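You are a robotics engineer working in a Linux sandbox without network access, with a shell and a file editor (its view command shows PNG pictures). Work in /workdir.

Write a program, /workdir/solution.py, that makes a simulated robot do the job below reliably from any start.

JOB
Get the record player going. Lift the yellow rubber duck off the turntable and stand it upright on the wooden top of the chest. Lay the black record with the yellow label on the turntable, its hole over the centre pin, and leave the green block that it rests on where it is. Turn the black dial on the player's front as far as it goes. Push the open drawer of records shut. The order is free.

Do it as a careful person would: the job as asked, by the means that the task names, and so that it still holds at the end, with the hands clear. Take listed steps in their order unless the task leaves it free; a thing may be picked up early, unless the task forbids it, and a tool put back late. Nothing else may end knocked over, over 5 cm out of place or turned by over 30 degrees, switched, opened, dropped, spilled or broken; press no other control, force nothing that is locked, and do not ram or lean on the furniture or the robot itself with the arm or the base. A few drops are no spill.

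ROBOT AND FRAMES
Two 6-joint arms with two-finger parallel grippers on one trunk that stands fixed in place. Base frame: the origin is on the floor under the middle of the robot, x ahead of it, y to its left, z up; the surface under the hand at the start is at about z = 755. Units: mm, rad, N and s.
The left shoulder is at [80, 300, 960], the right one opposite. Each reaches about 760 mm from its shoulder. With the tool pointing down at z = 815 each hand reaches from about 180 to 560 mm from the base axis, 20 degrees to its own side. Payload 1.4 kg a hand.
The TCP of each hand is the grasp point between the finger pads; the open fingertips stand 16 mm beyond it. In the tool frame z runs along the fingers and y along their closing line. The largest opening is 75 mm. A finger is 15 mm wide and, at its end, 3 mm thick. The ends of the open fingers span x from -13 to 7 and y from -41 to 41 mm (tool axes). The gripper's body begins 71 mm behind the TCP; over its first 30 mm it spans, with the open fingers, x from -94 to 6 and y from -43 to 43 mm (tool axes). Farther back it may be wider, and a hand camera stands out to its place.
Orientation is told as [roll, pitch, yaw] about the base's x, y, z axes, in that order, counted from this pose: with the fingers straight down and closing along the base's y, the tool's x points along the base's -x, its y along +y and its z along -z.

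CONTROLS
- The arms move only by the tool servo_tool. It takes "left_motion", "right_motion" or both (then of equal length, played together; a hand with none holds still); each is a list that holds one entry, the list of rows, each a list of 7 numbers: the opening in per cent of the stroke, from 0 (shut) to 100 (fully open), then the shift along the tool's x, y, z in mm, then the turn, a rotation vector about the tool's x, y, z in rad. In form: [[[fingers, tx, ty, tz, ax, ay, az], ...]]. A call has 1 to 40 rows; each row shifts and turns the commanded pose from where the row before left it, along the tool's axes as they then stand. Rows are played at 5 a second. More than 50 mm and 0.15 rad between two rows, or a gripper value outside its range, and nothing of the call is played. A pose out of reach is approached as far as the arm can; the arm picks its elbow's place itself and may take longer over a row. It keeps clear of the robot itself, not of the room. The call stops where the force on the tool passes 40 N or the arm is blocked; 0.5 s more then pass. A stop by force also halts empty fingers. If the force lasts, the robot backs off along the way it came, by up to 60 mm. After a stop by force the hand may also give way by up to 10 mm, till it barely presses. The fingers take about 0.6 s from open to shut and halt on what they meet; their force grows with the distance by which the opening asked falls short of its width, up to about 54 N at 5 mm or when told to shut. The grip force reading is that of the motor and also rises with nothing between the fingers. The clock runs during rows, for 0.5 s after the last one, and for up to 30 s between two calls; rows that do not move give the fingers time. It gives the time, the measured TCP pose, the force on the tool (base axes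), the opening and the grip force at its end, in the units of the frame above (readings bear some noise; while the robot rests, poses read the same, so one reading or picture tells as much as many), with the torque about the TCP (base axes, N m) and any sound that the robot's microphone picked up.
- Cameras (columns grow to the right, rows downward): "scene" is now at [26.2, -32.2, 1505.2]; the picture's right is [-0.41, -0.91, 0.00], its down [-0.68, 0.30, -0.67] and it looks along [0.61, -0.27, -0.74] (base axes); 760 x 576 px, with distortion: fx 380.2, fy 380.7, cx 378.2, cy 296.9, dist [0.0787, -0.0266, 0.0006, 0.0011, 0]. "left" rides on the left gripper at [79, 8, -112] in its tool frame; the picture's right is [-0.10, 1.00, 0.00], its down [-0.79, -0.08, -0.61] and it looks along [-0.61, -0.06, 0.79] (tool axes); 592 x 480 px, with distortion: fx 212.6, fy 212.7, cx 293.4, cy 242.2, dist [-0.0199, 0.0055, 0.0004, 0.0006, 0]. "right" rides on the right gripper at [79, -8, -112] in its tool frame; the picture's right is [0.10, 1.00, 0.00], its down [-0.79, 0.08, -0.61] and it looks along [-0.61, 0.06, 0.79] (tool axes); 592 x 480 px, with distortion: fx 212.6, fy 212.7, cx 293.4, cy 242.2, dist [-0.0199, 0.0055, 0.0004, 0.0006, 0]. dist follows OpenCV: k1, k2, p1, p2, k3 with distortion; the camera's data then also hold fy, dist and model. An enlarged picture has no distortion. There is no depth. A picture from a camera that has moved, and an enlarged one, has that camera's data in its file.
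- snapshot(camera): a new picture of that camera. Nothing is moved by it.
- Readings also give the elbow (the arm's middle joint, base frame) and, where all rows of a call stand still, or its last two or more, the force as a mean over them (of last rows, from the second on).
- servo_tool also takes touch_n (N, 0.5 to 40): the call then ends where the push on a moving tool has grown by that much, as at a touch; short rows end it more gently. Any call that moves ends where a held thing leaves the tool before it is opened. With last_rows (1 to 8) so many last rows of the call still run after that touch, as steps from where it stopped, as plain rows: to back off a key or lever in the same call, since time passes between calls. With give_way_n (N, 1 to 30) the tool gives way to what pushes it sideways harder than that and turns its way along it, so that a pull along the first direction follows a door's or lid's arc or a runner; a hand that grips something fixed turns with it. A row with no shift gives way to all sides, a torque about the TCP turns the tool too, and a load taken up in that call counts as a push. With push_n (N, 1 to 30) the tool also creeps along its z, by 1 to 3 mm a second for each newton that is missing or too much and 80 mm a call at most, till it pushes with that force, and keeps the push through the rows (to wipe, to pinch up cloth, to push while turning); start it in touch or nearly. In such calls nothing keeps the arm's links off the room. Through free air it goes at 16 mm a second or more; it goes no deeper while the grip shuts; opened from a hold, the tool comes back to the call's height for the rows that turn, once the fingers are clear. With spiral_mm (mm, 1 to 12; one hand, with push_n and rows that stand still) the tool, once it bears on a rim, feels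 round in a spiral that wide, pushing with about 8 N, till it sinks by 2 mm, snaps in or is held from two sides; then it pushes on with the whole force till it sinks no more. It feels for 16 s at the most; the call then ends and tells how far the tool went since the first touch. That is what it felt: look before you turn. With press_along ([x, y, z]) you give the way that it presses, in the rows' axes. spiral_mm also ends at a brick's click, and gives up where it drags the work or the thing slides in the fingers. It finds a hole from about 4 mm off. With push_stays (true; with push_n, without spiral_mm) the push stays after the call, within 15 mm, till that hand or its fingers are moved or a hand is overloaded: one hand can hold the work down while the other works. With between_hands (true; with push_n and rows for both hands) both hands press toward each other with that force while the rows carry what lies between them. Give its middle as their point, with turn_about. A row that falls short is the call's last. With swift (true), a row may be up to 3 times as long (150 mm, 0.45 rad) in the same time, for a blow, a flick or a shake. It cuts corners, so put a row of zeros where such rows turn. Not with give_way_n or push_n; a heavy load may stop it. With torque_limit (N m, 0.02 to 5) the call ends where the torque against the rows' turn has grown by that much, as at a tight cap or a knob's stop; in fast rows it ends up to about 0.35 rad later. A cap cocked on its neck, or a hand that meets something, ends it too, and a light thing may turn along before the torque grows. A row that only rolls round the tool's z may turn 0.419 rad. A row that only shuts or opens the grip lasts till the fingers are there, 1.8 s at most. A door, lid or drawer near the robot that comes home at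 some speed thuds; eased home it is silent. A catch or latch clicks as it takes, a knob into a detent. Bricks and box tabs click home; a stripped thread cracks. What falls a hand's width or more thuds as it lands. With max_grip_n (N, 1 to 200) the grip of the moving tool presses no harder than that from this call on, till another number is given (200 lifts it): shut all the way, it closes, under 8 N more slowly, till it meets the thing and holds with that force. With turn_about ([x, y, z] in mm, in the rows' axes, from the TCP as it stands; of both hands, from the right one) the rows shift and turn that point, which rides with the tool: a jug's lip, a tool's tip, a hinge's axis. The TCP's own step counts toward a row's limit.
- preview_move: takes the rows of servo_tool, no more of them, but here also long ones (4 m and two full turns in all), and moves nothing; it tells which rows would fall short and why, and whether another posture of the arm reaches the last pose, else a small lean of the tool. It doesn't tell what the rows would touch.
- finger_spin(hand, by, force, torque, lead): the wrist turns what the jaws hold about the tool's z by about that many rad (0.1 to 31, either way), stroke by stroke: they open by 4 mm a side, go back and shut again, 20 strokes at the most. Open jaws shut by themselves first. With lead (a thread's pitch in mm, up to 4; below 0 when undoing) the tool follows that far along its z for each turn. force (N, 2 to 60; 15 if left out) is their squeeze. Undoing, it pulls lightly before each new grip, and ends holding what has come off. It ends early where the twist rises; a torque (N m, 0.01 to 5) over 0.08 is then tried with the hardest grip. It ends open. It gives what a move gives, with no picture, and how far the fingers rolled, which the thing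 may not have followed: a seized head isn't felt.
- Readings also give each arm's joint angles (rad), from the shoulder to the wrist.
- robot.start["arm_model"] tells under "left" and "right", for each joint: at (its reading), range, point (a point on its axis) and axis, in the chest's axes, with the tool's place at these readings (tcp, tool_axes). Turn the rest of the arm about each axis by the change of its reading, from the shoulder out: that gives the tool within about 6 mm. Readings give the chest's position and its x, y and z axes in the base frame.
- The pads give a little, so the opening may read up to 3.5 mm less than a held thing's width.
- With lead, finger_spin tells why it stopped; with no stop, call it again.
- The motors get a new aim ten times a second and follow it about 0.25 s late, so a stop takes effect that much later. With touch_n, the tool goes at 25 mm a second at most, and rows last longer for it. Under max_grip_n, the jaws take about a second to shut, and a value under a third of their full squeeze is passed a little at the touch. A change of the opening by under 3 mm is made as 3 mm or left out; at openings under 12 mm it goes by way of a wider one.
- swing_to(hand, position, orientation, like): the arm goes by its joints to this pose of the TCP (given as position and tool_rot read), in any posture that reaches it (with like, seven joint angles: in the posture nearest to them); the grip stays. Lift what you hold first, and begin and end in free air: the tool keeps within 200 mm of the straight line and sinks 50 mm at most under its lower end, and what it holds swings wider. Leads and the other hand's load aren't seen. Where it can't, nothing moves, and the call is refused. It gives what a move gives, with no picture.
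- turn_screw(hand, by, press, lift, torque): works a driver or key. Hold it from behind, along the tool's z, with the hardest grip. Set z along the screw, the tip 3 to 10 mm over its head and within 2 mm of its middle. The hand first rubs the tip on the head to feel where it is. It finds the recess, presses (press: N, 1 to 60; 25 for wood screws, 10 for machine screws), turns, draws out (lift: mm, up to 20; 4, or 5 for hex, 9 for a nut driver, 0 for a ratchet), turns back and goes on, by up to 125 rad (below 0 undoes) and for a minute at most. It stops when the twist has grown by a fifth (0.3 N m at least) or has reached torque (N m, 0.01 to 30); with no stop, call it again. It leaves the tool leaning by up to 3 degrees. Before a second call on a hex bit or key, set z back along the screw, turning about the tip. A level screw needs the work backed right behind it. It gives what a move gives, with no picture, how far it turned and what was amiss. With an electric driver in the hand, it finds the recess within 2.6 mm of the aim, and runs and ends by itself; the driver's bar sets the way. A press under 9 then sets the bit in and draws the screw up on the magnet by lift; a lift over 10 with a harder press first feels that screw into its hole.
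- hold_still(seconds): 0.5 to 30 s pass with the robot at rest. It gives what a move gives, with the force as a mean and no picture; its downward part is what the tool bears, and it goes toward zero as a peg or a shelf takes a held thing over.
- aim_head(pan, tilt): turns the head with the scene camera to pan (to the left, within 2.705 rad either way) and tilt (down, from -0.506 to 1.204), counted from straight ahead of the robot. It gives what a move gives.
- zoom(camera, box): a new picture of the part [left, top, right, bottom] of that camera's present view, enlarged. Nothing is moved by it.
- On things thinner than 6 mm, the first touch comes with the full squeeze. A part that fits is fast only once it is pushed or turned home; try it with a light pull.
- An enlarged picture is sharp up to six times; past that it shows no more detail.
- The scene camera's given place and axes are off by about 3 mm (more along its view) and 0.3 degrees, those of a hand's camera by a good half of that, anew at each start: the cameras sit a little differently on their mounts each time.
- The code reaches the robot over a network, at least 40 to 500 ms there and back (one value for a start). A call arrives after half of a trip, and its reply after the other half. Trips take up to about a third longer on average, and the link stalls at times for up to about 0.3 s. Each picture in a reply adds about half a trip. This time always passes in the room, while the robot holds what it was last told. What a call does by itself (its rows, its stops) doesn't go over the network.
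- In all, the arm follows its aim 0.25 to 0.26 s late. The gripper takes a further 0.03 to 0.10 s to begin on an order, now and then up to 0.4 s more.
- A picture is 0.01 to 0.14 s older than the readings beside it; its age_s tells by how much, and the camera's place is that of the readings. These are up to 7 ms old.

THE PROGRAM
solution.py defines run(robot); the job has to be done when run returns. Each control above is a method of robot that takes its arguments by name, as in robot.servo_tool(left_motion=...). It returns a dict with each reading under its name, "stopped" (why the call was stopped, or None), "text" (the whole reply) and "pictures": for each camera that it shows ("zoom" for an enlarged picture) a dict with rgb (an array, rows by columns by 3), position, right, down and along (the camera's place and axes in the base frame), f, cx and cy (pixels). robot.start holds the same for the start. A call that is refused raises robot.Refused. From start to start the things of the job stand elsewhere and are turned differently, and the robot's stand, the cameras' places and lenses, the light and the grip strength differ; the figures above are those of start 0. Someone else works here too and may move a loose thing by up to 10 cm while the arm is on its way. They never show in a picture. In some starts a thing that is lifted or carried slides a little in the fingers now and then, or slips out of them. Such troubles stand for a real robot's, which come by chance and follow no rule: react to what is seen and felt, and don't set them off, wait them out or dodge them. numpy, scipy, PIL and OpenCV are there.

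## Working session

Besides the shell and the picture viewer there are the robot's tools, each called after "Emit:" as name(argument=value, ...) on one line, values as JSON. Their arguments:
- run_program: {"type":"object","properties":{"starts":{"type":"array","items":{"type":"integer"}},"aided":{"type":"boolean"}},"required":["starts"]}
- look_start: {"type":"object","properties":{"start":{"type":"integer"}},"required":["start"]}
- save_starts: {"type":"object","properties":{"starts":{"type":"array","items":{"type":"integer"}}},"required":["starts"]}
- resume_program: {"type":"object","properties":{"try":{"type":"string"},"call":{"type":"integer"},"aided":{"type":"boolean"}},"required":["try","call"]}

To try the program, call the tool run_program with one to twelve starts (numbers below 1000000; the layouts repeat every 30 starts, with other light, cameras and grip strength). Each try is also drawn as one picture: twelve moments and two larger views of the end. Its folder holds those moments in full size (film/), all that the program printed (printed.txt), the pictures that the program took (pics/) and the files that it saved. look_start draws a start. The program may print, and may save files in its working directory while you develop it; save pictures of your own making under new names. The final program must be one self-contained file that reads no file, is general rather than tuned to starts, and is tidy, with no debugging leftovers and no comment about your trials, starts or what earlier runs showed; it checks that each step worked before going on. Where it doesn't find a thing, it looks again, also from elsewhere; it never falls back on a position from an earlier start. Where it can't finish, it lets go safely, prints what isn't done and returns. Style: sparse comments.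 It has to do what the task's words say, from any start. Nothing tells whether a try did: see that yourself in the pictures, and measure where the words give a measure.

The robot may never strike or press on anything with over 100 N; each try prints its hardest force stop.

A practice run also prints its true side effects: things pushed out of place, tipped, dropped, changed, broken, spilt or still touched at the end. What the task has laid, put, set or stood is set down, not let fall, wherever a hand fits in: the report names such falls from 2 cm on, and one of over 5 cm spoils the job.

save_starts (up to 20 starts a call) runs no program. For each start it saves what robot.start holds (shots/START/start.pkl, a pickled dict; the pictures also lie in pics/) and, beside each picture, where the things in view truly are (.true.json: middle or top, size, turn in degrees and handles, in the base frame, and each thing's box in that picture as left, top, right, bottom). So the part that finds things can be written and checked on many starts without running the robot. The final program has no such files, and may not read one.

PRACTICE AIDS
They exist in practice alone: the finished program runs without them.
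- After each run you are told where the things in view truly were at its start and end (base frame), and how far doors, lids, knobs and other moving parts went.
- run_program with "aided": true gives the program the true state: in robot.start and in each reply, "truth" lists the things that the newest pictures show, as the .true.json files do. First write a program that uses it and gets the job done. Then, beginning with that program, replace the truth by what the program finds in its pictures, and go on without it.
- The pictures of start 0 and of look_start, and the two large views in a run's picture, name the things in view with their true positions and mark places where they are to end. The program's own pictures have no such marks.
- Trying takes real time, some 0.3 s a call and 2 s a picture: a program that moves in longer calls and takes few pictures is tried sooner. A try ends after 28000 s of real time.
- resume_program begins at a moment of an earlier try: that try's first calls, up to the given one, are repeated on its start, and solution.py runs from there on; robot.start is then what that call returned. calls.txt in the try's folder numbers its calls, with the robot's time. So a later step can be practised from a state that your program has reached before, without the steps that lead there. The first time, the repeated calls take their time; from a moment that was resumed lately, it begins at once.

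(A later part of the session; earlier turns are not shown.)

```bash
cd /workdir/dev; cat src/c_job.py
```

```text
# ---------------------------------------------------------------- the job

LANDMARKS = np.array([(x, y, DECK) for x in (-120, 40, 200) for y in (-125, 0, 125)]
                     + [(0, 0, 140), (-110, -136, 20), (80, -136, 20), (14, -232, -68), (14, -162, -68)], float)
SHELF = np.array([(x, y, BLOCK) for x in (290, 345, 400) for y in (-115, -60, -5, 130)], float)
MIDDLE = np.array([40., -20., 60.])
FOLDED = np.array([-0.5, -0.7, 2.4, 0.9, np.pi / 2, 0.])
FLAT = np.array([1., 1., 0.])


class Job:
    def __init__(self, robot):
        self.robot = robot
        self.arm, self.spare = Arm(robot, 'right'), Arm(robot, 'left')
        self.eye = self.eye_fit = self.picture = None
        self.duck, self.duck_yaw = None, 0.
        self.record, self.record_normal = None, UP
        self.block = None
        self.drawer = 120.

    # ------------------------------------------------------------ pictures

    def view_of(self, camera, picture, white=None):
        view, arm = View(picture, white), self.arm
        if camera == 'scene':
            view.position, view.axes = (view.position - arm.origin) @ arm.frame, arm.frame.T @ view.axes
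            if self.eye_fit:
                view.position, view.axes = self.eye_fit.undo(view.position, view.axes)
            self.eye = view.position
            for either in (arm, self.spare):
                view.hide_balls(*either.balls(either.q, load=np.zeros((0, 4)), whole=True)[:2])
        else:
            (p, axes), (read, read_axes, _) = arm.pose(), forward(arm.side, arm.q)
            twist = axes @ read_axes.T
            view.position, view.axes = p + twist @ (view.position - read), twist @ view.axes
            view.hide_gripper(p, axes, arm.width)
        return view

    def look(self, camera):
        self.picture = self.robot.snapshot(camera=camera)['pictures'][camera]
        return self.view_of(camera, self.picture)

    def enlarge(self, camera, view, centre, radius):
        reach = radius * view.axes.T[:2]
        uv = view.project(centre + np.vstack([reach, -reach]))
        half = view.size * np.clip((np.ptp(uv, axis=0) / view.size).max(), 1 / 6, 1) / 2
        middle = np.clip(view.project(centre), half, view.size - half)
        reply = self.robot.zoom(camera=camera, box=[int(v) for v in (*(middle - half), *(middle + half))])
        return self.view_of(camera, reply['pictures']['zoom'], view.white)

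    def locate_player(self):
        self.spare.follow([FOLDED])
        pan, tilt = self.robot.start['head pan, tilt']
        for attempt, offset in enumerate((0., 0., -0.6, 0.6, -1.2, 1.2)):
            if attempt == 1:
                self.arm.follow([FOLDED])
            if offset:
                self.robot.aim_head(pan=float(np.clip(pan + offset, -2.7, 2.7)), tilt=tilt)
            top = self.robot.start['right_position'][2] - 128
            support, origin, axes = find_player(self.look('scene'), top)
            if support > 165:
                for arm in (self.arm, self.spare):
                    arm.origin, arm.frame = origin, axes
                self.view_of('scene', self.picture)
                return
        raise Hitch('the record player was not found')

    def survey(self):
        """With the arm out of the way, finds the record, the duck and the drawer anew."""
        self.park(np.vstack([LANDMARKS, SHELF] + [p + 30 * UP for p in (self.duck, self.record) if p is not None]))
        view = self.look('scene')
        if not self.eye_fit:
            fit = fit_player(self.enlarge('scene', view, MIDDLE, 230), MAT * UP, variances(.005, .005, .01, 4, 4, 4), tries=400)
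            self.eye_fit = fit if fit.support > 130 else None
            view = self.view_of('scene', self.picture)
        self.record = None
        share, centre, _ = find_label(view, (BLOCK + 1, MAT + 1, 1))
        if share > 0.4:
            share, centre, normal = find_label(self.enlarge('scene', view, centre, 75), (None, centre[2]))
            if share > 0.55:
                self.record, self.record_normal = centre, normal
                view.hide_hull(centre + ring(LABEL + 3, 0, 1, 16)[:, 0])
        self.duck = None
        overlap, place, yaw = find_duck(view)
        if overlap > 0.55:
            close = self.enlarge('scene', view, place + 35 * UP, 80)
            overlap, place, yaw = fit_duck(close, place, [10, 10, 1], rad(np.arange(0, 360, 45)))
            if overlap > 0.75:
                self.duck, self.duck_yaw = place, yaw
        if self.drawer > 4:
            gap = drawer_gap(self.enlarge('scene', view, TAG_EDGES[:, 0].mean(0) - 60 * BACK, 140))
            self.drawer = self.drawer if gap is None else max(gap, 0)

    def sight_player(self):
        """Corrects the arm from its camera's view of the player; returns the view and whether that worked."""
        arm = self.arm
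        view = self.look('right')
        view.hide_balls(TONE_ARM[:, :3], TONE_ARM[:, 3])
        p, axes = arm.pose()
        fit = fit_player(view, p + axes @ CAMERA, arm.spread(arm.q), tries=5000)
        found = fit.support > max(35, 0.45 * fit.seen)
        if found:
            arm.learn(-np.r_[fit.x[:3], turn(-fit.x[:3]) @ fit.x[3:]], fit.information)
        return self.view_of('right', self.picture), found

    def overview(self):
        """Looks down at the player from the pose that tells most about the arm's errors."""
        arm = self.arm
        heading, pitch, roll, distance = combinations(rad(np.arange(70, 200, 15)), rad(np.arange(25, 71, 15)),
                                                      rad(np.arange(-120, 121, 30)), [280, 350, 420])
        axes = tool_axes(heading, pitch, roll)
        q, slack = arm.solve(MIDDLE - axes @ CAMERA - distance[:, None] * (axes @ [-0.1, 0, 1]), axes)
        q = q[(slack > 5) & (joint_margin(q) > 0.1) & (np.sin(q[:, 4]) > 0.35)]
        merit = np.linalg.slogdet(arm.spread(q))[1] - 0.3 * np.linalg.norm(q - arm.q, axis=1)
        arm.follow(self.route(q[np.argmax(merit + 0.3 * np.minimum(self.clearance(q), 75))], 65))
        return self.sight_player()

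    def calibrate(self):
        sightings = 0
        for _ in range(8):
            sightings += self.overview()[1]
            if sightings == 3:
                return
        raise Hitch('the hand camera did not recognise the player')

    # ------------------------------------------------------------ planning

    def distances(self, points):
        base = self.arm.origin + points @ self.arm.frame.T
        near = {
            'chest': np.minimum(box_distance(points, (-212, -172, -32), (672, 270, 0)),
                                box_distance(points, (-212, DRAWER_FRONT, -600), (672, 270, 0))),
            'drawer': box_distance(points, (-200, DRAWER_FRONT - self.drawer, -192), (228, 0, -32)),
            'knobs': np.min([post_distance(points, np.array(xy), 15, -136, -112)
                             for xy in ((14, DRAWER_FRONT - self.drawer - 18), (446, DRAWER_FRONT - 18))], 0),
            'player': box_distance(points, (-130, -135, 0), (210, 135, 72)),
            'turntable': post_distance(points, UP, 99, DECK, MAT),
            'dial': box_distance(points, DIAL - 14, DIAL + 14),
            'tone arm': np.minimum(box_distance(points, (143, -47, 100), (180, 110, 130)),
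                                   post_distance(points, np.array([155, 85]), 16, DECK, 118)),
            'walls': np.minimum(250 - points[..., 1], points[..., 0] + 240),
            'robot': np.minimum(box_distance(base, (-80, -433, 805), (161, 433, 871)),
                                box_distance(base, (-150, -90, 0), (130, 600, 1600))),
        }
        if self.duck is not None:
            parts = self.duck + DUCK[:, :3] @ turn(self.duck_yaw * UP).T
            near['head'] = np.linalg.norm(points - parts[1], axis=-1) - 21
            near['duck'] = post_distance(points, parts[0], 28, parts[0, 2] - 8, parts[0, 2] + 8) - 11
        if self.record is not None:
            near['record'] = post_distance(points, self.record, RECORD, self.record[2] - 2, self.record[2] + 2)
        if self.block is not None:
            near['block'] = post_distance(points, self.block, 44, 0, BLOCK)
        return near

    def clearance(self, q, touch=(), **shape):
        """The least gap between arm and room; fingertips and load may meet the things in touch."""
        centres, radii, tips = self.arm.balls(q, **shape)
        gaps = [(d - radii + 1000 * (tips & (name in touch))).min(-1) for name, d in self.distances(centres).items()]
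        # Tool moves cannot steer the wrist across the arm's own base axis.
        wrist = forward(self.arm.side, q)[2][3]
        ahead = (wrist[..., 0] - 60) * np.cos(q[..., 0]) + (wrist[..., 1] + 300) * np.sin(q[..., 0])
        return np.min(gaps + [3 * (ahead - 70)], 0)

    def rate(self, stages, touch=(), enough=25., **shape):
        """Merit of candidate moves, each a few tool poses: room around the arm, in its joints, in its reach."""
        solved = [self.arm.solve(p, axes) for p, axes in stages]
        q, slack = np.array([s[0] for s in solved]), np.min([s[1] for s in solved], 0)
        margin = joint_margin(q).min(0)
        travel = np.abs(np.diff(q, axis=0)).max((0, 2), initial=0)
        merit = 80 * np.minimum(margin, 0.25) + 0.6 * np.minimum(slack, 25) - 15 * np.maximum(travel - 0.6, 0)
        ok = (slack > 1) & (margin > 0.025) & (travel < 1.5)
        merit[~ok] = -np.inf
        if ok.any():
            gap = np.min([self.clearance(stage[ok], touch, **shape) for stage in q], 0)
            merit[ok] += np.minimum(gap - enough, 0) + 3 * np.minimum(gap - 0.4 * enough, 0)
        return merit

    @staticmethod
    def best(merit, what):
        if merit.max() < -90:
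            raise Hitch(f'there is no way to reach {what}')
        return int(merit.argmax())

    def route(self, goal, gap):
        start = self.arm.q
        ends = self.clearance(np.array([start, goal]))

        def lack(path):
            q = np.concatenate([np.linspace(a, b, 2 + int(np.abs(b - a).max() / 0.05)) for a, b in zip(path, path[1:])])
            ramps = [end - 2 + 50 * np.abs(q - at).max(1) for end, at in zip(ends, (start, goal))]
            return max(0, (np.minimum(gap, np.minimum(*ramps)) - self.clearance(q)).max())

        def length(path):
            return np.linalg.norm(np.diff(path, axis=0) * [2, 2, 1.5, 1, 1, .5], axis=1).sum()

        random = np.random.default_rng(0)
        path = np.linspace(start, goal, 5)
        short = lack(path)
        for attempt in range(900):
            if short == 0 and (attempt == 0 or attempt > 250):
                break
            bump = np.sin(np.linspace(0, np.pi, 5)) if attempt % 2 else np.arange(5) == random.integers(1, 4)
            change = np.outer(bump, random.normal(size=6) * random.uniform(0.02, 0.6))
            trial = path.copy()
            trial[1:-1] = np.clip(allowed(path + change)[1:-1], LOW + 0.05, HIGH - 0.05)
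            if length(trial) < length(path) + 0.2 * short:
                trial_short = lack(trial)
                if length(trial) + 0.2 * trial_short < length(path) + 0.2 * short:
                    path, short = trial, trial_short
        if short > 0.6 * gap:
            raise Hitch('there is no free way for the arm')
        return list(path[1:])

    def go(self, p, axes, gap=40., within=6.):
        self.arm.follow(self.route(allowed(self.arm.solve(p, axes)[0]), gap))
        self.arm.settle(p, axes, within)

    def park(self, targets):
        """Moves the arm clear of the things, and out of the head camera's lines to the targets."""
        arm = self.arm
        base, lean, elbow, pitch = combinations(np.arange(-2., 1.1, 0.25), np.arange(-1.2, 0.5, 0.3),
                                                np.arange(1.6, 2.9, 0.3), [0., 0.6, 1.2])
        q = np.vstack([arm.q, np.stack([base, lean, elbow, pitch, 0 * base + np.pi / 2, 0 * base], 1)])
        centres, radii, _ = arm.balls(q, whole=True)
        ahead = centres - self.eye
        along = ahead @ unit(targets - self.eye).T
        beside = (np.sqrt(np.maximum((ahead ** 2).sum(-1, keepdims=True) - along ** 2, 0)) - radii[:, None]).min(1)
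        spread = np.linalg.norm((centres - arm.shoulder)[..., :2], axis=-1).max(1)
        strays = (spread > 380) & (centres[..., 0].max(1) > 680)
        merit = np.clip(beside, -10, 25).sum(1) + 4 * np.minimum(self.clearance(q), 70) - 500 * strays
        goal = q[np.argmax(merit - 6 * np.abs(q - arm.q).sum(1))]
        if np.abs(goal - arm.q).max() > 0.05:
            arm.follow(self.route(goal, 50))

    # ------------------------------------------------------------ the duck

    def duck_head(self):
        return self.duck + turn(self.duck_yaw * UP) @ HEAD

    def duck_grasp(self, near=None):
        head = self.duck_head()
        out = head - self.arm.shoulder
        swing, pitch, roll = combinations(rad(np.arange(-48, 49, 4)), rad(np.arange(8, 72, 3)), rad(np.arange(-42, 43, 6)))
        axes = tool_axes(np.arctan2(out[1], out[0]) + swing, pitch, roll)
        beak = np.abs(axes[:, :, 1] @ turn(self.duck_yaw * UP)[:, 0])
        merit = self.rate([(head - 50 * axes[..., 2], axes), (head, axes)], ('head', 'duck'), opening=STROKE)
        merit -= 14 * np.abs(roll) + 25 * np.abs(pitch - rad(50)) + 5 * np.abs(swing) + 70 * np.maximum(beak - 0.75, 0)
        if near is not None:
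            merit -= 40 * angle_between(near, axes)
        return axes[self.best(merit, 'the duck')]

    def reach_for_duck(self):
        arm = self.arm
        for _ in range(4):
            axes = self.duck_grasp()
            self.go(self.duck_head() - 80 * axes[:, 2] + 30 * UP, axes)
            if not self.sight_duck():
                continue
            axes = self.duck_grasp(axes)
            arm.line(self.duck_head() - 50 * axes[:, 2] + 10 * UP, axes, within=3)
            if self.sight_duck():
                return arm.line(self.duck_head(), axes, step=10, within=3)
        raise Hitch('the duck does not stay in its place')

    def sight_duck(self):
        """Tells whether the duck is still where it was."""
        view, _ = self.sight_player()
        view.hide_balls(TONE_ARM[:, :3], TONE_ARM[:, 3])
        before = self.duck
        overlap, place, yaw = fit_duck(view, before, [1, 1, 1], self.duck_yaw + rad([0, -40, 40, -80, 80]))
        if overlap < 0.8 or np.linalg.norm(place - before) > 12:
            overlap, place, yaw = find_duck(view)
        if overlap < 0.75:
            raise Hitch('the duck is not where it was')
        self.duck, self.duck_yaw = place, yaw
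        return np.linalg.norm(place - before) < 15

    def duck_spot(self, height):
        """A pose that stands the held duck on free wood, away from the record."""
        axes = self.arm.pose()[1]
        x, y, swing, tip = combinations(np.arange(290, 590, 30), np.arange(-90, 181, 30),
                                        rad(np.arange(-120, 121, 10)), rad([0, 4, 8, 12]))
        axes = turn(np.outer(swing, UP)) @ turn(np.outer(tip, unit(np.cross(UP, axes[:, 2])))) @ axes
        p = np.stack([x, y, height + 15 * np.sin(tip)], 1)
        merit = self.rate([(p, axes), (p - 50 * axes[..., 2] + 20 * UP, axes)], ('chest',), opening=60)
        merit -= 80 * tip + 4 * np.abs(swing) + 0.06 * np.hypot(x - 330, y - 140)
        if self.record is not None:
            merit -= 2 * np.maximum(185 - np.linalg.norm((p - self.record)[:, :2], axis=1), 0)
        i = self.best(merit, 'a free place for the duck')
        return p[i], axes[i]

    def move_duck(self):
        arm = self.arm
        arm.grip(STROKE)
        self.reach_for_duck()
        arm.grip(0, max_grip_n=20)
        if not 22 < arm.width < 58:
            raise Hitch('the fingers missed the duck')
        p, axes = arm.pose()
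        height = p[2] - self.duck[2]
        parts = self.duck + DUCK[:, :3] @ turn(self.duck_yaw * UP).T
        arm.load = np.c_[(parts - p) @ axes, [30, 21, 20]]
        self.duck = None
        arm.line(p + 70 * UP - 15 * axes[:, 2])
        self.check_hold(22)
        self.look('right')
        p, axes = self.duck_spot(height)
        self.go(p + 45 * UP, axes, gap=25)
        self.check_hold(22)
        self.look('right')
        arm.line(p - 3 * UP, axes, step=8, within=5)
        self.check_hold(22)
        self.duck = p + axes @ arm.load[0, :3] - DUCK[0, 2] * UP
        arm.load = None
        arm.grip(66)
        arm.line(p - 65 * axes[:, 2] + 25 * UP)

    def check_hold(self, least):
        if self.arm.width < least:
            self.arm.load = None
            raise Hitch('the thing slipped out of the fingers')

    # ------------------------------------------------------------ the record

    def record_grasps(self, heading, pitch, roll, bias):
        """Poses that pinch the rim; bias is the angle from the fingers to the record's centre."""
        axes = tool_axes(heading, pitch, roll)
        inward = np.cos(bias)[:, None] * axes[..., 2] + np.sin(bias)[:, None] * axes[..., 0]
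        tilt = np.arccos(np.abs(axes[:, 2, 1]))
        p = self.record + np.outer(40 * np.tan(tilt), UP) - 74 * inward
        outside = p - 45 * unit(inward * FLAT)
        merit = self.rate([(outside, axes), (p, axes), (p + 30 * UP, axes)], ('record',), opening=50)
        return p, outside, axes, merit - 90 * tilt - 600 * np.maximum(tilt - rad(11), 0)

    def record_rests(self, heading, pitch, roll, hold):
        """Poses that lean the record's far rim on the mat; hold is its centre in tool axes."""
        axes = tool_axes(heading, pitch, roll)
        tilt = np.arccos(np.abs(axes[:, 2, 1]))
        p = np.outer(MAT + 1 + RECORD * np.sin(tilt), UP) - (axes @ hold[..., None])[..., 0]
        p[:, 2] = np.maximum(p[:, 2], MAT + 8)
        merit = self.rate([(p + 35 * UP, axes), (p, axes), (p - 35 * axes[..., 2], axes)],
                          ('turntable', 'player'), enough=12, opening=14, load=np.zeros((0, 4)))
        return p, axes, merit - 120 * tilt

    def plan_record(self):
        sides, biases = combinations([-np.pi / 2, np.pi / 2], rad(np.arange(-30, 61, 15)))
        plans = []
        for side, bias in zip(sides, biases):
            heading, pitch, lean = combinations(rad(np.arange(20, 240, 3)), rad(np.arange(2, 14, 1.5)), rad([-4, 0, 4]))
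            p, outside, axes, merit = self.record_grasps(heading, pitch, side + lean, bias + 0 * lean)
            rests = self.record_rests(heading, pitch, side + lean, 74 * np.array([np.sin(bias), 0, np.cos(bias)]))[2]
            i = merit.argmax()
            plans.append((merit[i] + rests.max() - 8 * abs(bias - 0.2), side, bias, heading[i], outside[i], axes[i]))
        return plans[self.best(np.array([plan[0] for plan in plans]), 'the record')][1:]

    def sight_record(self):
        """Tells whether the record is still where it was."""
        view, _ = self.sight_player()
        heights = (None, self.record[2])
        share, centre, normal = find_label(self.enlarge('right', view, self.record, 85), heights)
        if share < 0.5:
            share, centre, normal = find_label(view, heights)
        if share < 0.4 or normal[2] < np.cos(rad(12)):
            raise Hitch('the record is not where it was')
        moved = np.linalg.norm(centre - self.record)
        self.record = self.block = centre
        return moved < 20

    def pick_record(self):
        arm = self.arm
        for _ in range(4):
            side, bias, heading, outside, axes = self.plan_record()
            arm.grip(STROKE)
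            self.go(outside + 45 * UP, axes)
            if self.sight_record():
                break
        else:
            raise Hitch('the record does not stay in its place')
        swing, pitch, lean, shift = combinations(rad(np.arange(-15, 16, 1.5)), rad(np.arange(2, 14, 1.)),
                                                 rad([-4, -2, 0, 2, 4]), rad([-8, 0, 8]))
        choice = np.array([heading + swing, pitch, side + lean, bias + shift])
        merit = self.record_grasps(*choice)[3] - 20 * np.abs(swing) - 20 * np.abs(shift)
        choice = choice[:, [self.best(merit, 'the record')]]
        p, outside, axes, _ = (part[0] for part in self.record_grasps(*choice))
        gap = 127 * np.tan(np.arccos(abs(axes[2, 1]))) + 13
        arm.grip(np.clip(2 * gap, 40, STROKE))
        sink = max(gap - STROKE / 2, 0) * UP
        arm.line(outside + 12 * UP, axes, within=3)
        if not self.sight_record():
            raise Hitch('the record is not where it was')
        p, outside, axes, _ = (part[0] for part in self.record_grasps(*choice))
        arm.line(outside - sink, axes, step=8, within=3)
        arm.line(p - sink, axes, step=8, within=2.5)
        hold = (self.record - arm.pose()[0]) @ arm.pose()[1] * [1, 0, 1]
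        arm.grip(0, rows=6, max_grip_n=200)
        self.hold_record(hold)
        self.record = None
        arm.line(p + 30 * UP, step=8)
        arm.line(p + 70 * UP)
        self.check_hold(0.5)
        return side, hold

    def hold_record(self, hold):
        rim = ring(RECORD - 2, 0, 1, 16)[:, 0]
        self.arm.load = np.c_[hold + rim[:, [0, 2, 1]], np.full(16, 4)]

    def sight_hold(self, hold):
        """Where the head camera sees the held record's centre, in tool axes."""
        p, axes = self.arm.pose()
        guess, normal = p + axes @ hold, axes[:, 1] * np.sign(axes[2, 1])
        view = self.enlarge('scene', self.look('scene'), guess, 90)
        share, centre, _ = fit_label(view, guess, variances(.03, .03, .001, 10, 10, 2), turn(np.cross(UP, normal)))
        return (centre - p) @ axes if share > 0.35 else hold

    def lay_record(self):
        arm = self.arm
        side, hold = self.pick_record()
        heading, pitch, lean = combinations(rad(np.arange(20, 240, 2)), rad(np.arange(2, 14, 1.)), rad([-4, -2, 0, 2, 4]))
        p, axes, merit = self.record_rests(heading, pitch, side + lean, hold)
        i = self.best(merit, 'the turntable')
        self.go(p[i] + 50 * UP, axes[i], gap=30)
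        self.sight_player()
        hold = self.sight_hold(hold)
        p, axes, merit = self.record_rests(heading, pitch, side + lean, hold)
        i = self.best(merit - 30 * np.abs(heading - heading[i]), 'the turntable')
        arm.line(p[i] + 20 * UP, axes[i], within=2)
        self.sight_player()
        hold = self.sight_hold(hold)
        p, axes, _ = (part[0] for part in self.record_rests(heading[[i]], pitch[[i]], side + lean[[i]], hold))
        arm.line(p + 14 * UP, axes, step=5, within=2)
        arm.line(p, axes, step=5, within=3)
        self.sight_hold(hold)
        arm.load = None
        p, axes = arm.pose()
        arm.grip(np.clip(2 * (p[2] + 16 * axes[2, 2] - MAT - 4), 14, 50), rows=5)
        self.sight_hold(hold)
        away = -unit(axes @ hold * FLAT)
        arm.line(p + 45 * away, axes, step=6)
        self.record = (MAT + 1) * UP
        arm.line(p + 60 * away + 40 * UP, axes)

    # ------------------------------------------------------------ the drawer and the dial

    def shut_drawer(self):
        arm = self.arm
        x, z, swing, pitch, roll = combinations([70., 110., 150.], [-150., -120., -90.], rad(np.arange(-45, 61, 15)),
                                                rad(np.arange(10, 56, 7.5)), rad(np.arange(-180, 180, 30)))
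        axes = tool_axes(np.pi / 2 + swing, pitch, roll)
        shut = np.stack([x, 0 * x + DRAWER_FRONT, z], 1) - 16 * axes[..., 2]
        before = shut - (self.drawer + 35) * BACK
        merit = self.rate([(before, axes), (shut - self.drawer * BACK, axes)], ('drawer',), opening=0)
        gap, self.drawer = self.drawer, 0.
        merit += self.rate([(shut - gap * BACK, axes), (shut + 10 * BACK, axes)], ('drawer', 'chest'), 15, opening=0)
        self.drawer = gap
        i = self.best(merit - 20 * np.abs(swing) - 10 * pitch - 0.05 * x, 'the drawer')
        shut, axes = shut[i], axes[i]
        arm.grip(0, max_grip_n=20)
        self.go(before[i], axes)
        self.look('right')
        stopped = arm.line(shut - 8 * BACK, axes, step=8, may_stop=True)
        depths = [arm.pose()[0][1] - shut[1]]
        while not stopped and len(depths) < 16 and arm.force[1] > -33:
            stopped = arm.urge(4 * BACK)
            depths.append(arm.pose()[0][1] - shut[1])
            if len(depths) > 3 and depths[-1] > -10 and depths[-1] - depths[-4] < 2.5:
                break
        self.look('right')
        arm.line(shut - (60 - min(depths[-1], 0)) * BACK, axes)
        self.drawer = 10 - min(depths[-1], 0)

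    def turn_dial(self):
        arm = self.arm
        tilts = rad(np.arange(-60, 61, 7.5))
        roll, first, last = combinations(rad(np.arange(-180, 180, 10)), tilts, tilts)

        def poses(done, back=0., i=slice(None)):
            tilt = first[i] + done * (last[i] - first[i])
            axes = turn(np.multiply.outer(roll[i] + done * rad(78), BACK)) @ tool_axes(np.pi / 2, tilt, 0)
            tips = 16 * axes[..., 1, 2] + np.maximum(7 * axes[..., 1, 0], -13 * axes[..., 1, 0])
            return DIAL + np.multiply.outer(5 - tips - back, BACK), axes

        def merits():
            stages = [poses(0, 45)] + [poses(done) for done in np.linspace(0, 1, 5)] + [poses(1, 35)]
            merit = self.rate(stages, ('dial', 'player'), 18, opening=40)
            return merit - 25 * np.abs(last - first) - 15 * (first ** 2 + last ** 2) - 4 * np.abs(np.sin(roll))

        i = self.best(merits(), 'the dial')
        arm.grip(46)
        self.go(*poses(0, 50, i))
        self.enlarge('right', self.sight_player()[0], DIAL, 40)
        i = self.best(merits() - 30 * angle_between(poses(0, 0, i)[1], poses(0)[1]), 'the dial')
        arm.line(*poses(0, 26, i), within=2.5)
        self.enlarge('right', self.sight_player()[0], DIAL, 40)
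        arm.line(*poses(0, 20, i), step=6, within=2)
        arm.line(*poses(0, 0, i), step=6, within=2.5)
        arm.grip(0, max_grip_n=30)
        self.look('right')
        for k in range(4):
            arm.trace(*poses((k + np.linspace(0.2, 1, 5)) / 4, 0, i), step=12, may_stop=True)
        self.look('right')
        arm.grip(44)
        arm.line(*poses(1, 40, i))
        self.enlarge('right', self.sight_player()[0], DIAL, 40)


def run(robot):
    job = Job(robot)
    job.locate_player()
    job.survey()
    job.block = job.record
    job.calibrate()
    for step in (job.shut_drawer, job.move_duck, job.lay_record, job.turn_dial):
        try:
            step()
        except Hitch as hitch:
            print('HITCH', hitch)
            return
        job.survey()
        if step == job.move_duck:
            job.enlarge('scene', job.look('scene'), MAT * UP, 40)
    job.enlarge('scene', job.look('scene'), DIAL, 40)
```

```bash
cd /workdir/dev; cat hook.py; echo -------; cat lg.py; echo -------; cat fake.py; ls /workdir /workdir/runs | head -80
```

```text
# ---- dev only
import pickle as _pk, time as _time, sys as _sys
np.set_printoptions(precision=1,suppress=True,linewidth=220)
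_LOG=[]; _J=[]; _TF=[]; _TR={}
_d=np.degrees
_LAY={('music chest top','top'):(230,58,0),('record player','centre'):(40,0,42.4),('tone arm pivot','centre'):(155,85,99),('record player dial','centre'):(145,-145.7,40),('turntable','top'):(0,0,84),('cards drawer','handles'):(446,-180.6,-124.2)}
def _truth(out):
    if 'truth' not in out: return ''
    T={}
    for t in out['truth']: T.setdefault(t['name'],{}).update(t)
    if not _TF:
        K=[(v,np.ravel(T[n][k])) for (n,k),v in _LAY.items() if k in T.get(n,{})]
        if len(K)<3: return ''
        A=np.array([k[0] for k in K]);B=np.array([k[1] for k in K]); a=A-A.mean(0); b=B-B.mean(0)
        R=turn(UP*np.arctan2((a[:,0]*b[:,1]-a[:,1]*b[:,0]).sum(),(a[:,:2]*b[:,:2]).sum())); _TF.extend([B.mean(0)-R@A.mean(0),R])
    s=''
    for n,t in T.items():
        if n in('rubber duck','valse record','block of soap'): v='%s y%.0f t%s'%(np.round((t['centre']-_TF[0])@_TF[1]).astype(int),(t['yaw']-_d(np.arctan2(_TF[1][1,0],_TF[1][0,0]))+180)%360-180,t['tilt'])
        elif n in('records drawer','record player dial','tone arm pivot'): v='%.0f'%t['now']
        else: continue
        if _TR.get(n)!=v: _TR[n]=v; s+=' TRUE %s %s'%(n.split()[-1],v)
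    return s
def _pack(out):
    o=dict(out)
    if o.get('pictures'): o['pictures']={k:dict(p,rgb=cv2.imencode('.png',p['rgb'])[1]) for k,p in o['pictures'].items()}
    return o
class _Spy:
    def __init__(s,r): s.r=r; s.start=r.start; s.Refused=r.Refused; s.n=0; print(_truth(r.start))
    def __getattr__(s,k):
        def f(**kw):
            out=getattr(s.r,k)(**kw); s.n+=1
            fr=_sys._getframe(1); names=[]
            while fr and len(names)<7: names.append(fr.f_code.co_name); fr=fr.f_back
            tag='<'.join(n for n in names if n not in ('send','g','run','_run','follow','trace','<module>','look','enlarge','_run_code','work'))
            a=_J[0].arm
            _LOG.append((k,kw,_pack(out),tag,dict(origin=a.origin,frame=a.frame,error=a.error,doubt=a.doubt,load=a.load,**{n:getattr(_J[0],n) for n in('duck','duck_yaw','record','block','drawer')},eye=_J[0].eye_fit and (_J[0].eye_fit.x,_J[0].eye_fit.pivot))))
            if k=='servo_tool' and 'right_motion' in kw:
                old=a.reply; a.reply=out; p,R=a.pose(); q=a.q; a.reply=old
                print('  #%d t%.0f'%(s.n,out['time_s']),tag[:30],len(kw['right_motion'][0]),'p',p,'F',np.round(np.array(out['right_contact_force'])@a.frame).astype(int),'T',np.round(np.array(out['right_torque'])@a.frame*100).astype(int),'w',out['right_width'],round(out['right_grasp_force']),'q',np.round(q*100).astype(int),out['stopped'] or '',[l for l in out['text'].split('\n') if 'sound' in l.lower() or 'short' in l or 'heard' in l] or '')
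            elif k in('snapshot','zoom'): print('  #%d'%s.n,k,kw['camera'],tag[:30],_truth(out))
            return out
        return f
def _wrap(owner,name,show):
    f=getattr(owner,name,None) if not isinstance(owner,dict) else owner.get(name)
    if f is None: return
    def g(*a,**k):
        t=_time.process_time(); r=f(*a,**k); t=_time.process_time()-t; s=show(a,r)
        if s or t>1: print(name,s,'[%.1fs]'%t if t>1 else '')
        return r
    if isinstance(owner,dict): owner[name]=g
    else: setattr(owner,name,g)
def _ax(R): return 'az %.0f pitch %.0f yz %.1f'%(_d(np.arctan2(R[1,2],R[0,2])),_d(np.arcsin(-R[2,2])),_d(np.arcsin(R[2,1])))
_G=globals()
_wrap(_G,'find_label',lambda a,r:'%.2f %s n %s'%(r[0],r[1],_d(r[2][:2])))
_wrap(_G,'fit_label',lambda a,r:'%.2f %s n %s'%(r[0],r[1],_d(r[2][:2])) if len(a)>3 else '')
_wrap(_G,'find_duck',lambda a,r:'%.2f %s %.0f'%(r[0],r[1],_d(r[2])))
_wrap(_G,'fit_duck',lambda a,r:'%.2f %s %.0f'%(r[0],r[1],_d(r[2])) if a[2][0]!=15 else '')
_wrap(_G,'drawer_gap',lambda a,r:str(r))
_wrap(_G,'dial_angle',lambda a,r:str(r))
_wrap(Arm,'learn',lambda a,r:'%s %s'%(np.round(a[0].error[:15]*1e3).astype(int),a[0].error[15:]))
_wrap(Job,'survey',lambda a,r:'duck %s %.0f record %s n %s drawer %.1f'%(a[0].duck,_d(a[0].duck_yaw),a[0].record,_d(a[0].record_normal[:2]),a[0].drawer))
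_wrap(Job,'sight_duck',lambda a,r:'' if r else 'MOVED')
_wrap(Job,'sight_record',lambda a,r:'' if r else 'MOVED')
_wrap(Job,'sight_hold',lambda a,r:str(r))
_wrap(Job,'duck_grasp',lambda a,r:_ax(r))
_wrap(Job,'duck_spot',lambda a,r:'%s %s'%(r[0],_ax(r[1])))
_wrap(Job,'plan_record',lambda a,r:'side %.0f bias %.0f %s'%(_d(r[0]),_d(r[1]),_ax(r[4])))
_wrap(Job,'go',lambda a,r:'%s %s'%(a[1],_ax(a[2])))
_wrap(Job,'route',lambda a,r:'')
_wrap(_G,'fit_player',lambda a,f:'' if len(a)>3 else '%.0f/%d %s %s strain %.0f'%(f.support,f.seen,_d(f.x[:3]),f.x[3:],f.strain(f.x)))
_b=Job.best
Job.best=staticmethod(lambda m,w:(print('best',w,'%.0f'%m.max()),_b(m,w))[1])
_i=Job.__init__
def _init(s,r): _i(s,r); _J.append(s)
Job.__init__=_init
_run=run
def run(robot):
    import contextlib
    with open('dev.txt','w') as f, contextlib.redirect_stdout(f):
        try: _run(_Spy(robot))
        finally: _pk.dump((robot.start,_LOG),open('log.pkl','wb'))
    print(''.join(l for l in open('dev.txt') if 'HITCH' in l or 'MOVED' in l or l[0].isupper())[:600])
-------
import pickle,sys,glob
exec(open('/workdir/dev/main.py').read())
np.set_printoptions(precision=1,suppress=True,linewidth=200); d=np.degrees
def load(run):
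    if '_' not in run: run=sorted(glob.glob('/workdir/runs/*_start'+run))[-1].split('/')[-1]
    return pickle.load(open(f'/workdir/runs/{run}/log.pkl','rb'))
def bgr(p,g=.7): return np.clip((p['rgb'][:,:,::-1]/255.)**g*255,0,255).astype(np.uint8).copy()
def tile(ims,cols,w,out='/workdir/dev/t.jpg'):
    h=int(w*.8); ims=[cv2.resize(i,(w,h),interpolation=cv2.INTER_AREA) for i in ims]
    while len(ims)%cols: ims.append(ims[0]*0)
    cv2.imwrite(out,np.vstack([np.hstack(ims[i:i+cols]) for i in range(0,len(ims),cols)]))
def pic(L,n):
    p=list(L[n-1][2]['pictures'].values())[0]
    return p if p['rgb'].ndim==3 else dict(p,rgb=cv2.imdecode(p['rgb'],1))
def job_at(st,L,n):
    class R: start=st
    j=Job(R); S=L[n-1][4]
    for a in (j.arm,j.spare):
        a.origin,a.frame=S['origin'],S['frame']; a.reply=([st]+[l[2] for l in L[:n] if 'right_width' in l[2]])[-1]
    j.arm.error,j.arm.doubt,j.arm.load=S['error'],S['doubt'],S['load']; j.arm.opening=j.arm.width
    for k in ('duck','duck_yaw','record','block','drawer'): setattr(j,k,S[k])
    if S['eye']: j.eye_fit=EdgeFit(None,None,None,None,S['eye'][1],np.eye(6)); j.eye_fit.x=S['eye'][0]
    return j
def view_at(st,L,n):
    j=job_at(st,L,n); cam=L[n-1][1]['camera']; m=n
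    while L[m-1][0]!='snapshot' or L[m-1][1]['camera']!=cam: m-=1
    return j,j.view_of(cam,pic(L,n),View(pic(L,m)).white)
def draw(p,fit):
    im=bgr(p); im[...,0]=np.where(fit.free<.5,np.minimum(im[...,0].astype(int)+60,255),im[...,0])
    P,uv,t,n=fit.visible(fit.x); off,tr=fit.offsets(uv,t,n,2)
    for u,k in zip(uv,tr*np.exp(-.5*off**2)): cv2.circle(im,tuple(np.round(u*8).astype(int)),10,(0,255,0) if k>.4 else (0,0,255),-1,cv2.LINE_AA,3)
    return im
def dbox(im,v,lo,hi,c=(0,0,255),p=np.zeros(3),A=np.eye(3)):
    import itertools
    C=np.array(list(itertools.product(*zip(lo,hi))),float)
    for a,b in itertools.combinations(C,2):
        if (a!=b).sum()==1: cv2.polylines(im,[v.project(p+np.linspace(a,b,8)@A.T).astype(np.int32)],False,c,1,cv2.LINE_AA)
def dballs(im,v,C,R,c=(0,255,0)):
    for x,r in zip(C,R):
        dd=(x-v.position)@v.axes[:,2]
        if dd>r: cv2.circle(im,tuple(int(k) for k in v.project(x)),int(v.focal[0]*r/dd),c,1,cv2.LINE_AA)
if __name__=='__main__':
    st,L=load(sys.argv[1]); tile([bgr(pic(L,int(n))) for n in sys.argv[4:]],int(sys.argv[2]),int(sys.argv[3]))
-------
from truth import *; import time,sys
exec(open('main.py').read())
np.set_printoptions(precision=1,suppress=True,linewidth=200); d=np.degrees
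class Fake:
    class Refused(Exception): pass
    def __init__(s,n):
        s.start=start(n); s.r=dict(s.start); s.rows=0; s.job=None; s.worst={}
        s.c={h:forward(SIDE[h],np.array(s.r[h+'_joint angles'])[[0,1,3,4,5,6]])[:2] for h in SIDE}; s.hold=0
    def servo_tool(s,left_motion=None,right_motion=None,**kw):
        h='left' if left_motion else 'right'; rows=(left_motion or right_motion)[0]; p,R=s.c[h]; s.r=dict(s.r)
        assert 1<=len(rows)<=40
        for r in rows:
            r=np.array(r); assert np.linalg.norm(r[1:4])<=50 and np.linalg.norm(r[4:])<=.15,r
            p=p+R@r[1:4]; R=R@turn(r[4:]); s.rows+=1
        s.c[h]=p,R; q,sl=inverse(SIDE[h],p,R)
        s.r[h+'_joint angles']=np.insert(q,2,0); w=r[0]*.75
        s.r[h+'_width']=max(w,{20:40,200:1,40:9}.get(kw.get('max_grip_n'),0) if kw.get('max_grip_n') else (s.hold if w==0 else 0)); s.hold=s.r[h+'_width'] if w==0 else 0
        s.r['stopped']=None; s.r['text']=''; s.r['right_contact_force']=[0,0,0]; s.r['right_grasp_force']=20; return s.r
_b=Job.best
Job.best=staticmethod(lambda m,w:(print('[%.0f]'%m.max(),end=''),_b(m,w))[1])
def fake(n,steps):
    T=truth(n); o,Rp=fit_frame(T); r=Fake(n); j=Job(r); j.arm.origin=j.spare.origin=o; j.arm.frame=j.spare.frame=Rp; j.drawer=70.; j.eye=(np.array(r.start['pictures']['scene']['position'])-o)@Rp
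    j.record=j.block=np.array([340,-60,61.]); j.duck=(np.array(T['rubber duck']['centre'])-o)@Rp-[0,0,37.5]; j.duck_yaw=np.radians(T['rubber duck']['yaw'])-np.arctan2(Rp[1,0],Rp[0,0])
    j.look=j.enlarge=lambda *a,**k:None; j.sight_player=lambda:(j.arm.learn(np.zeros(6),np.diag([1e6]*3+[1]*3)),True); j.sight_hold=lambda h:h; j.sight_duck=j.sight_record=lambda *a:True
    j.survey=lambda:j.park(np.vstack([LANDMARKS,SHELF]))
    j.spare.follow([FOLDED]); j.survey(); print(n,'park',j.arm.q,end=' ')
    for st in steps:
        t=time.time(); r0=r.rows
        try: getattr(j,st)(); j.survey(); print(st,r.rows-r0,'%.0fs'%(time.time()-t),end=' | ')
        except Hitch as h: print(st,'HITCH',h,end=' | '); j.arm.load=None
    print()
if __name__=='__main__':
    for n in [int(a) for a in sys.argv[1:]] or ss: fake(n,['calibrate','shut_drawer','move_duck','lay_record','turn_dial'])
/workdir:
__pycache__
dev
pics
runs
shots
solution.py
start0

/workdir/runs:
003_start10
004_start5
005_start5
006_start1
006_start2
007_start21
007_start7
008_start7
009_start10
009_start21
009_start3
009_start7
010_start10
010_start21
010_start7
```

View /workdir/start0/pics/000_scene.png

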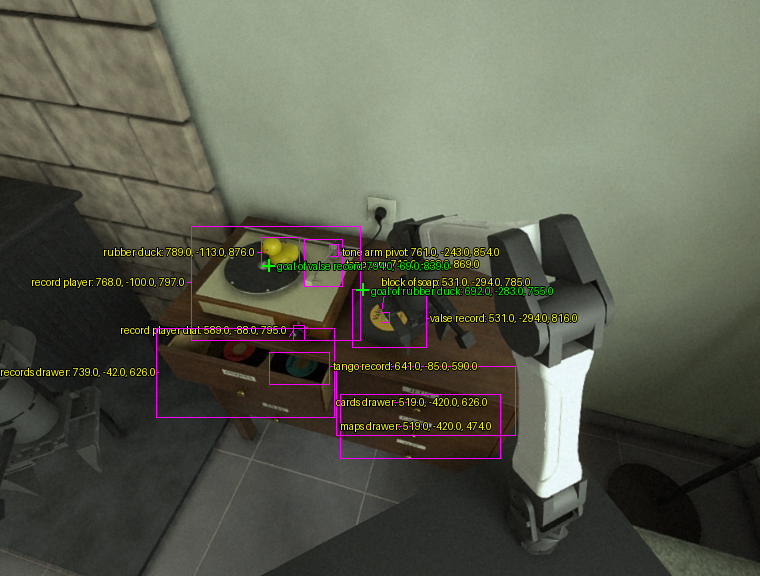

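```bash
cd /workdir; ls runs/010_start21 runs/010_start21/film; cat dev/truth.py; ls shots | tr '\n' ' '; cat shots/7/pics/*scene*.true.json | head -c 5000
```

```text
runs/010_start21:
calls.txt
dev.txt
film
film.png
log.pkl
pics
printed.txt
solution.py

runs/010_start21/film:
00_0s.png
01_10s.png
02_31s.png
03_61s.png
04_85s.png
05_105s.png
06_116s.png
07_139s.png
08_150s.png
09_181s.png
10_217s.png
11_222s.png
import json,pickle,os,numpy as np
def truth(s):
    T={}
    for c in ('left','right','scene'):
        for t in json.load(open(f'/workdir/shots/{s}/pics/000_{c}.true.json'))['things']: T.setdefault(t['name'],{}).update(t)
    return T
def start(s): return pickle.load(open(f'/workdir/shots/{s}/start.pkl','rb'))
ss=sorted(int(x) for x in os.listdir('/workdir/shots'))
def frame(T):
    # origin: under the turntable centre on chest top; u to the right seen from the front; v into the chest
    a=np.array(T['records drawer']['axis']); 
    d=np.array(T['record player dial']['handles'][0]); r=np.array(T['valse record']['centre']); h=np.array(T['records drawer']['handles'][0])
    yaw=np.radians(T['block of soap']['yaw'])
    v=np.array([np.cos(yaw),np.sin(yaw),0]); u=np.array([v[1],-v[0],0])
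    o=d+u*(-144.5)+v*155.; o[2]=d[2]-40
    return o,u,v
if __name__=='__main__':
  for s in ss:
    T=truth(s); o,u,v=frame(T)
    f=lambda p: np.round([(np.array(p)-o)@u,(np.array(p)-o)@v,p[2]-o[2]]).astype(int).tolist()
    out=[s]
    for n,k in (('music chest top','top'),('record player','centre'),('turntable','top'),('rubber duck','centre'),('valse record','centre'),('tone arm pivot','centre')):
        out.append(f(T[n][k]) if k in T.get(n,{}) else None)
    out.append(f(T['records drawer']['handles'][0]))
    out.append(('RS',f([60,-300,960]),'LS',f([60,300,960])))
    print(*out)
LAY={('music chest top','top'):(230,58,0),('record player','centre'):(40,0,42.4),('valse record','centre'):(340,-60,61),('tone arm pivot','centre'):(155,85,99),('record player dial','centre'):(145,-145.7,40),('records drawer','handles'):(14,-250.6,-124.2),('turntable','top'):(0,0,84)}
def fit_frame(T,skip=()):
    A=[];B=[]
    for (n,k),v in LAY.items():
        if k in T.get(n,{}) and n not in skip and (n!='records drawer' or T[n]['now']==70): A.append(np.array(v)); B.append(np.ravel(T[n][k]))
    A=np.array(A);B=np.array(B); a=A-A.mean(0); b=B-B.mean(0)
    th=np.arctan2((a[:,0]*b[:,1]-a[:,1]*b[:,0]).sum(),(a[:,:2]*b[:,:2]).sum())
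    R=np.array([[np.cos(th),-np.sin(th),0],[np.sin(th),np.cos(th),0],[0,0,1]])
    return B.mean(0)-R@A.mean(0),R
def loadpic(f):
    import cv2
    p=json.load(open(f[:-4]+'.json')); p={k:(np.array(v) if isinstance(v,list) else v) for k,v in p.items()}
    p['rgb']=cv2.imread(f)[:,:,::-1].copy(); return p
0 1 10 11 12 13 14 15 16 17 18 2 20 21 22 23 24 25 26 27 28 29 3 4 5 6 7 8 9 {"time_s": 0.0, "things": [{"name": "rubber duck", "centre": [721.0, -74.0, 885.0], "size": [86.0, 68.0, 75.0], "yaw": 160.0, "tilt": 1, "foot_top_z": [846.0, 924.0], "box": [333, 188, 358, 213]}, {"name": "music chest top", "top": [631.0, -258.0, 763.0], "size": [876.0, 420.0], "yaw": -135.0}, {"name": "valse record", "centre": [470.0, -251.0, 824.0], "size": [175.0, 175.0, 2.0], "yaw": -45.0, "tilt": 0, "foot_top_z": [823.0, 825.0], "box": [394, 244, 458, 297]}, {"name": "turntable", "top": [754.0, -56.0, 847.0], "size": [180.0, 180.0], "yaw": -135.0}, {"name": "record player dial", "centre": [549.0, -53.0, 803.0], "handles": [[544.0, -48.0, 803.0]], "moves": "turns", "axis": [0.7, -0.71, 0.0], "pivot": [556.0, -61.0, 803.0], "now": 0.0, "shut_open": [0.0, 60.0], "box": [346, 258, 356, 269]}, {"name": "records drawer", "centre": [703.0, -23.0, 635.0], "handles": [[569.0, 113.0, 639.0]], "moves": "slides", "axis": [-0.7, 0.71, 0.0], "now": 70.0, "shut_open": [0.0, 299.0], "box": [251, 239, 371, 331]}, {"name": "block of soap", "centre": [470.0, -251.0, 793.0], "size": [65.0, 65.0, 60.0], "yaw": -45.0, "tilt": 0, "foot_top_z": [763.0, 823.0], "box": [419, 264, 433, 274]}, {"name": "cards drawer", "centre": [444.0, -376.0, 635.0], "handles": [[310.0, -240.0, 639.0]], "moves": "slides", "axis": [-0.7, 0.71, 0.0], "now": 0.0, "shut_open": [0.0, 299.0], "box": [374, 299, 499, 375]}, {"name": "tone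 arm", "centre": [665.0, -186.0, 878.0], "handles": [[632.0, -152.0, 889.0]], "moves": "turns", "axis": [-0.71, -0.7, 0.0], "pivot": [704.0, -225.0, 867.0], "now": -13.6, "shut_open": [-14.0, 0.0], "box": [363, 192, 405, 229]}, {"name": "tone arm pivot", "centre": [704.0, -225.0, 862.0], "handles": [[704.0, -225.0, 867.0]], "moves": "turns", "axis": [0.0, 0.0, -1.0], "pivot": [704.0, -225.0, 853.0], "now": 0.0, "shut_open": [0.0, 36.0], "box": [393, 196, 400, 207]}, {"name": "record player cord", "centre": [772.0, -332.0, 780.0], "corners": [[773.0, -242.0, 779.0], [764.0, -236.0, 788.0], [773.0, -408.0, 821.0], [773.0, -408.0, 821.0]], "top_z": 835.0, "box": [418, 191, 442, 210]}, {"name": "record player plug", "centre": [783.0, -412.0, 863.0], "size": [36.0, 36.0, 51.0], "yaw": -135.0, "tilt": 90, "foot_top_z": [845.0, 881.0], "box": [440, 168, 447, 179]}, {"name": "record player", "centre": [726.0, -84.0, 805.0], "size": [340.0, 270.0, 85.0], "yaw": -135.0, "tilt": 0, "foot_top_z": [763.0, 848.0], "box": [278, 164, 419, 275]}, {"name": "maps drawer", "centre": [444.0, -376.0, 483.0], "handles": [[310.0, -240.0, 487.0]], "moves": "slides", "axis": [-0.7, 0.71, 0.0], "now": 0.0, "shut_open": [0.0, 299.0], "box": [375, 320, 470, 381]}, {"name": "tango record", "centre": [601.0, -55.0, 598.0], "size": [175.0, 175.0, 2.0], "yaw": -37.0, "tilt": 0, "foot_top_z": [597.0, 599.0], "box": [327, 275, 369, 308]}, {"name": "turntable", "centre": [754.0, -56.0, 842.0], "moves": "turns", "axis": [0.0, 0.0, -1.0], "pivot": [754.0, -56.0, 843.0], "now": 0.0, "shut_open": [0.0, 360.0], "box": [305, 180, 371, 229]}]}
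```

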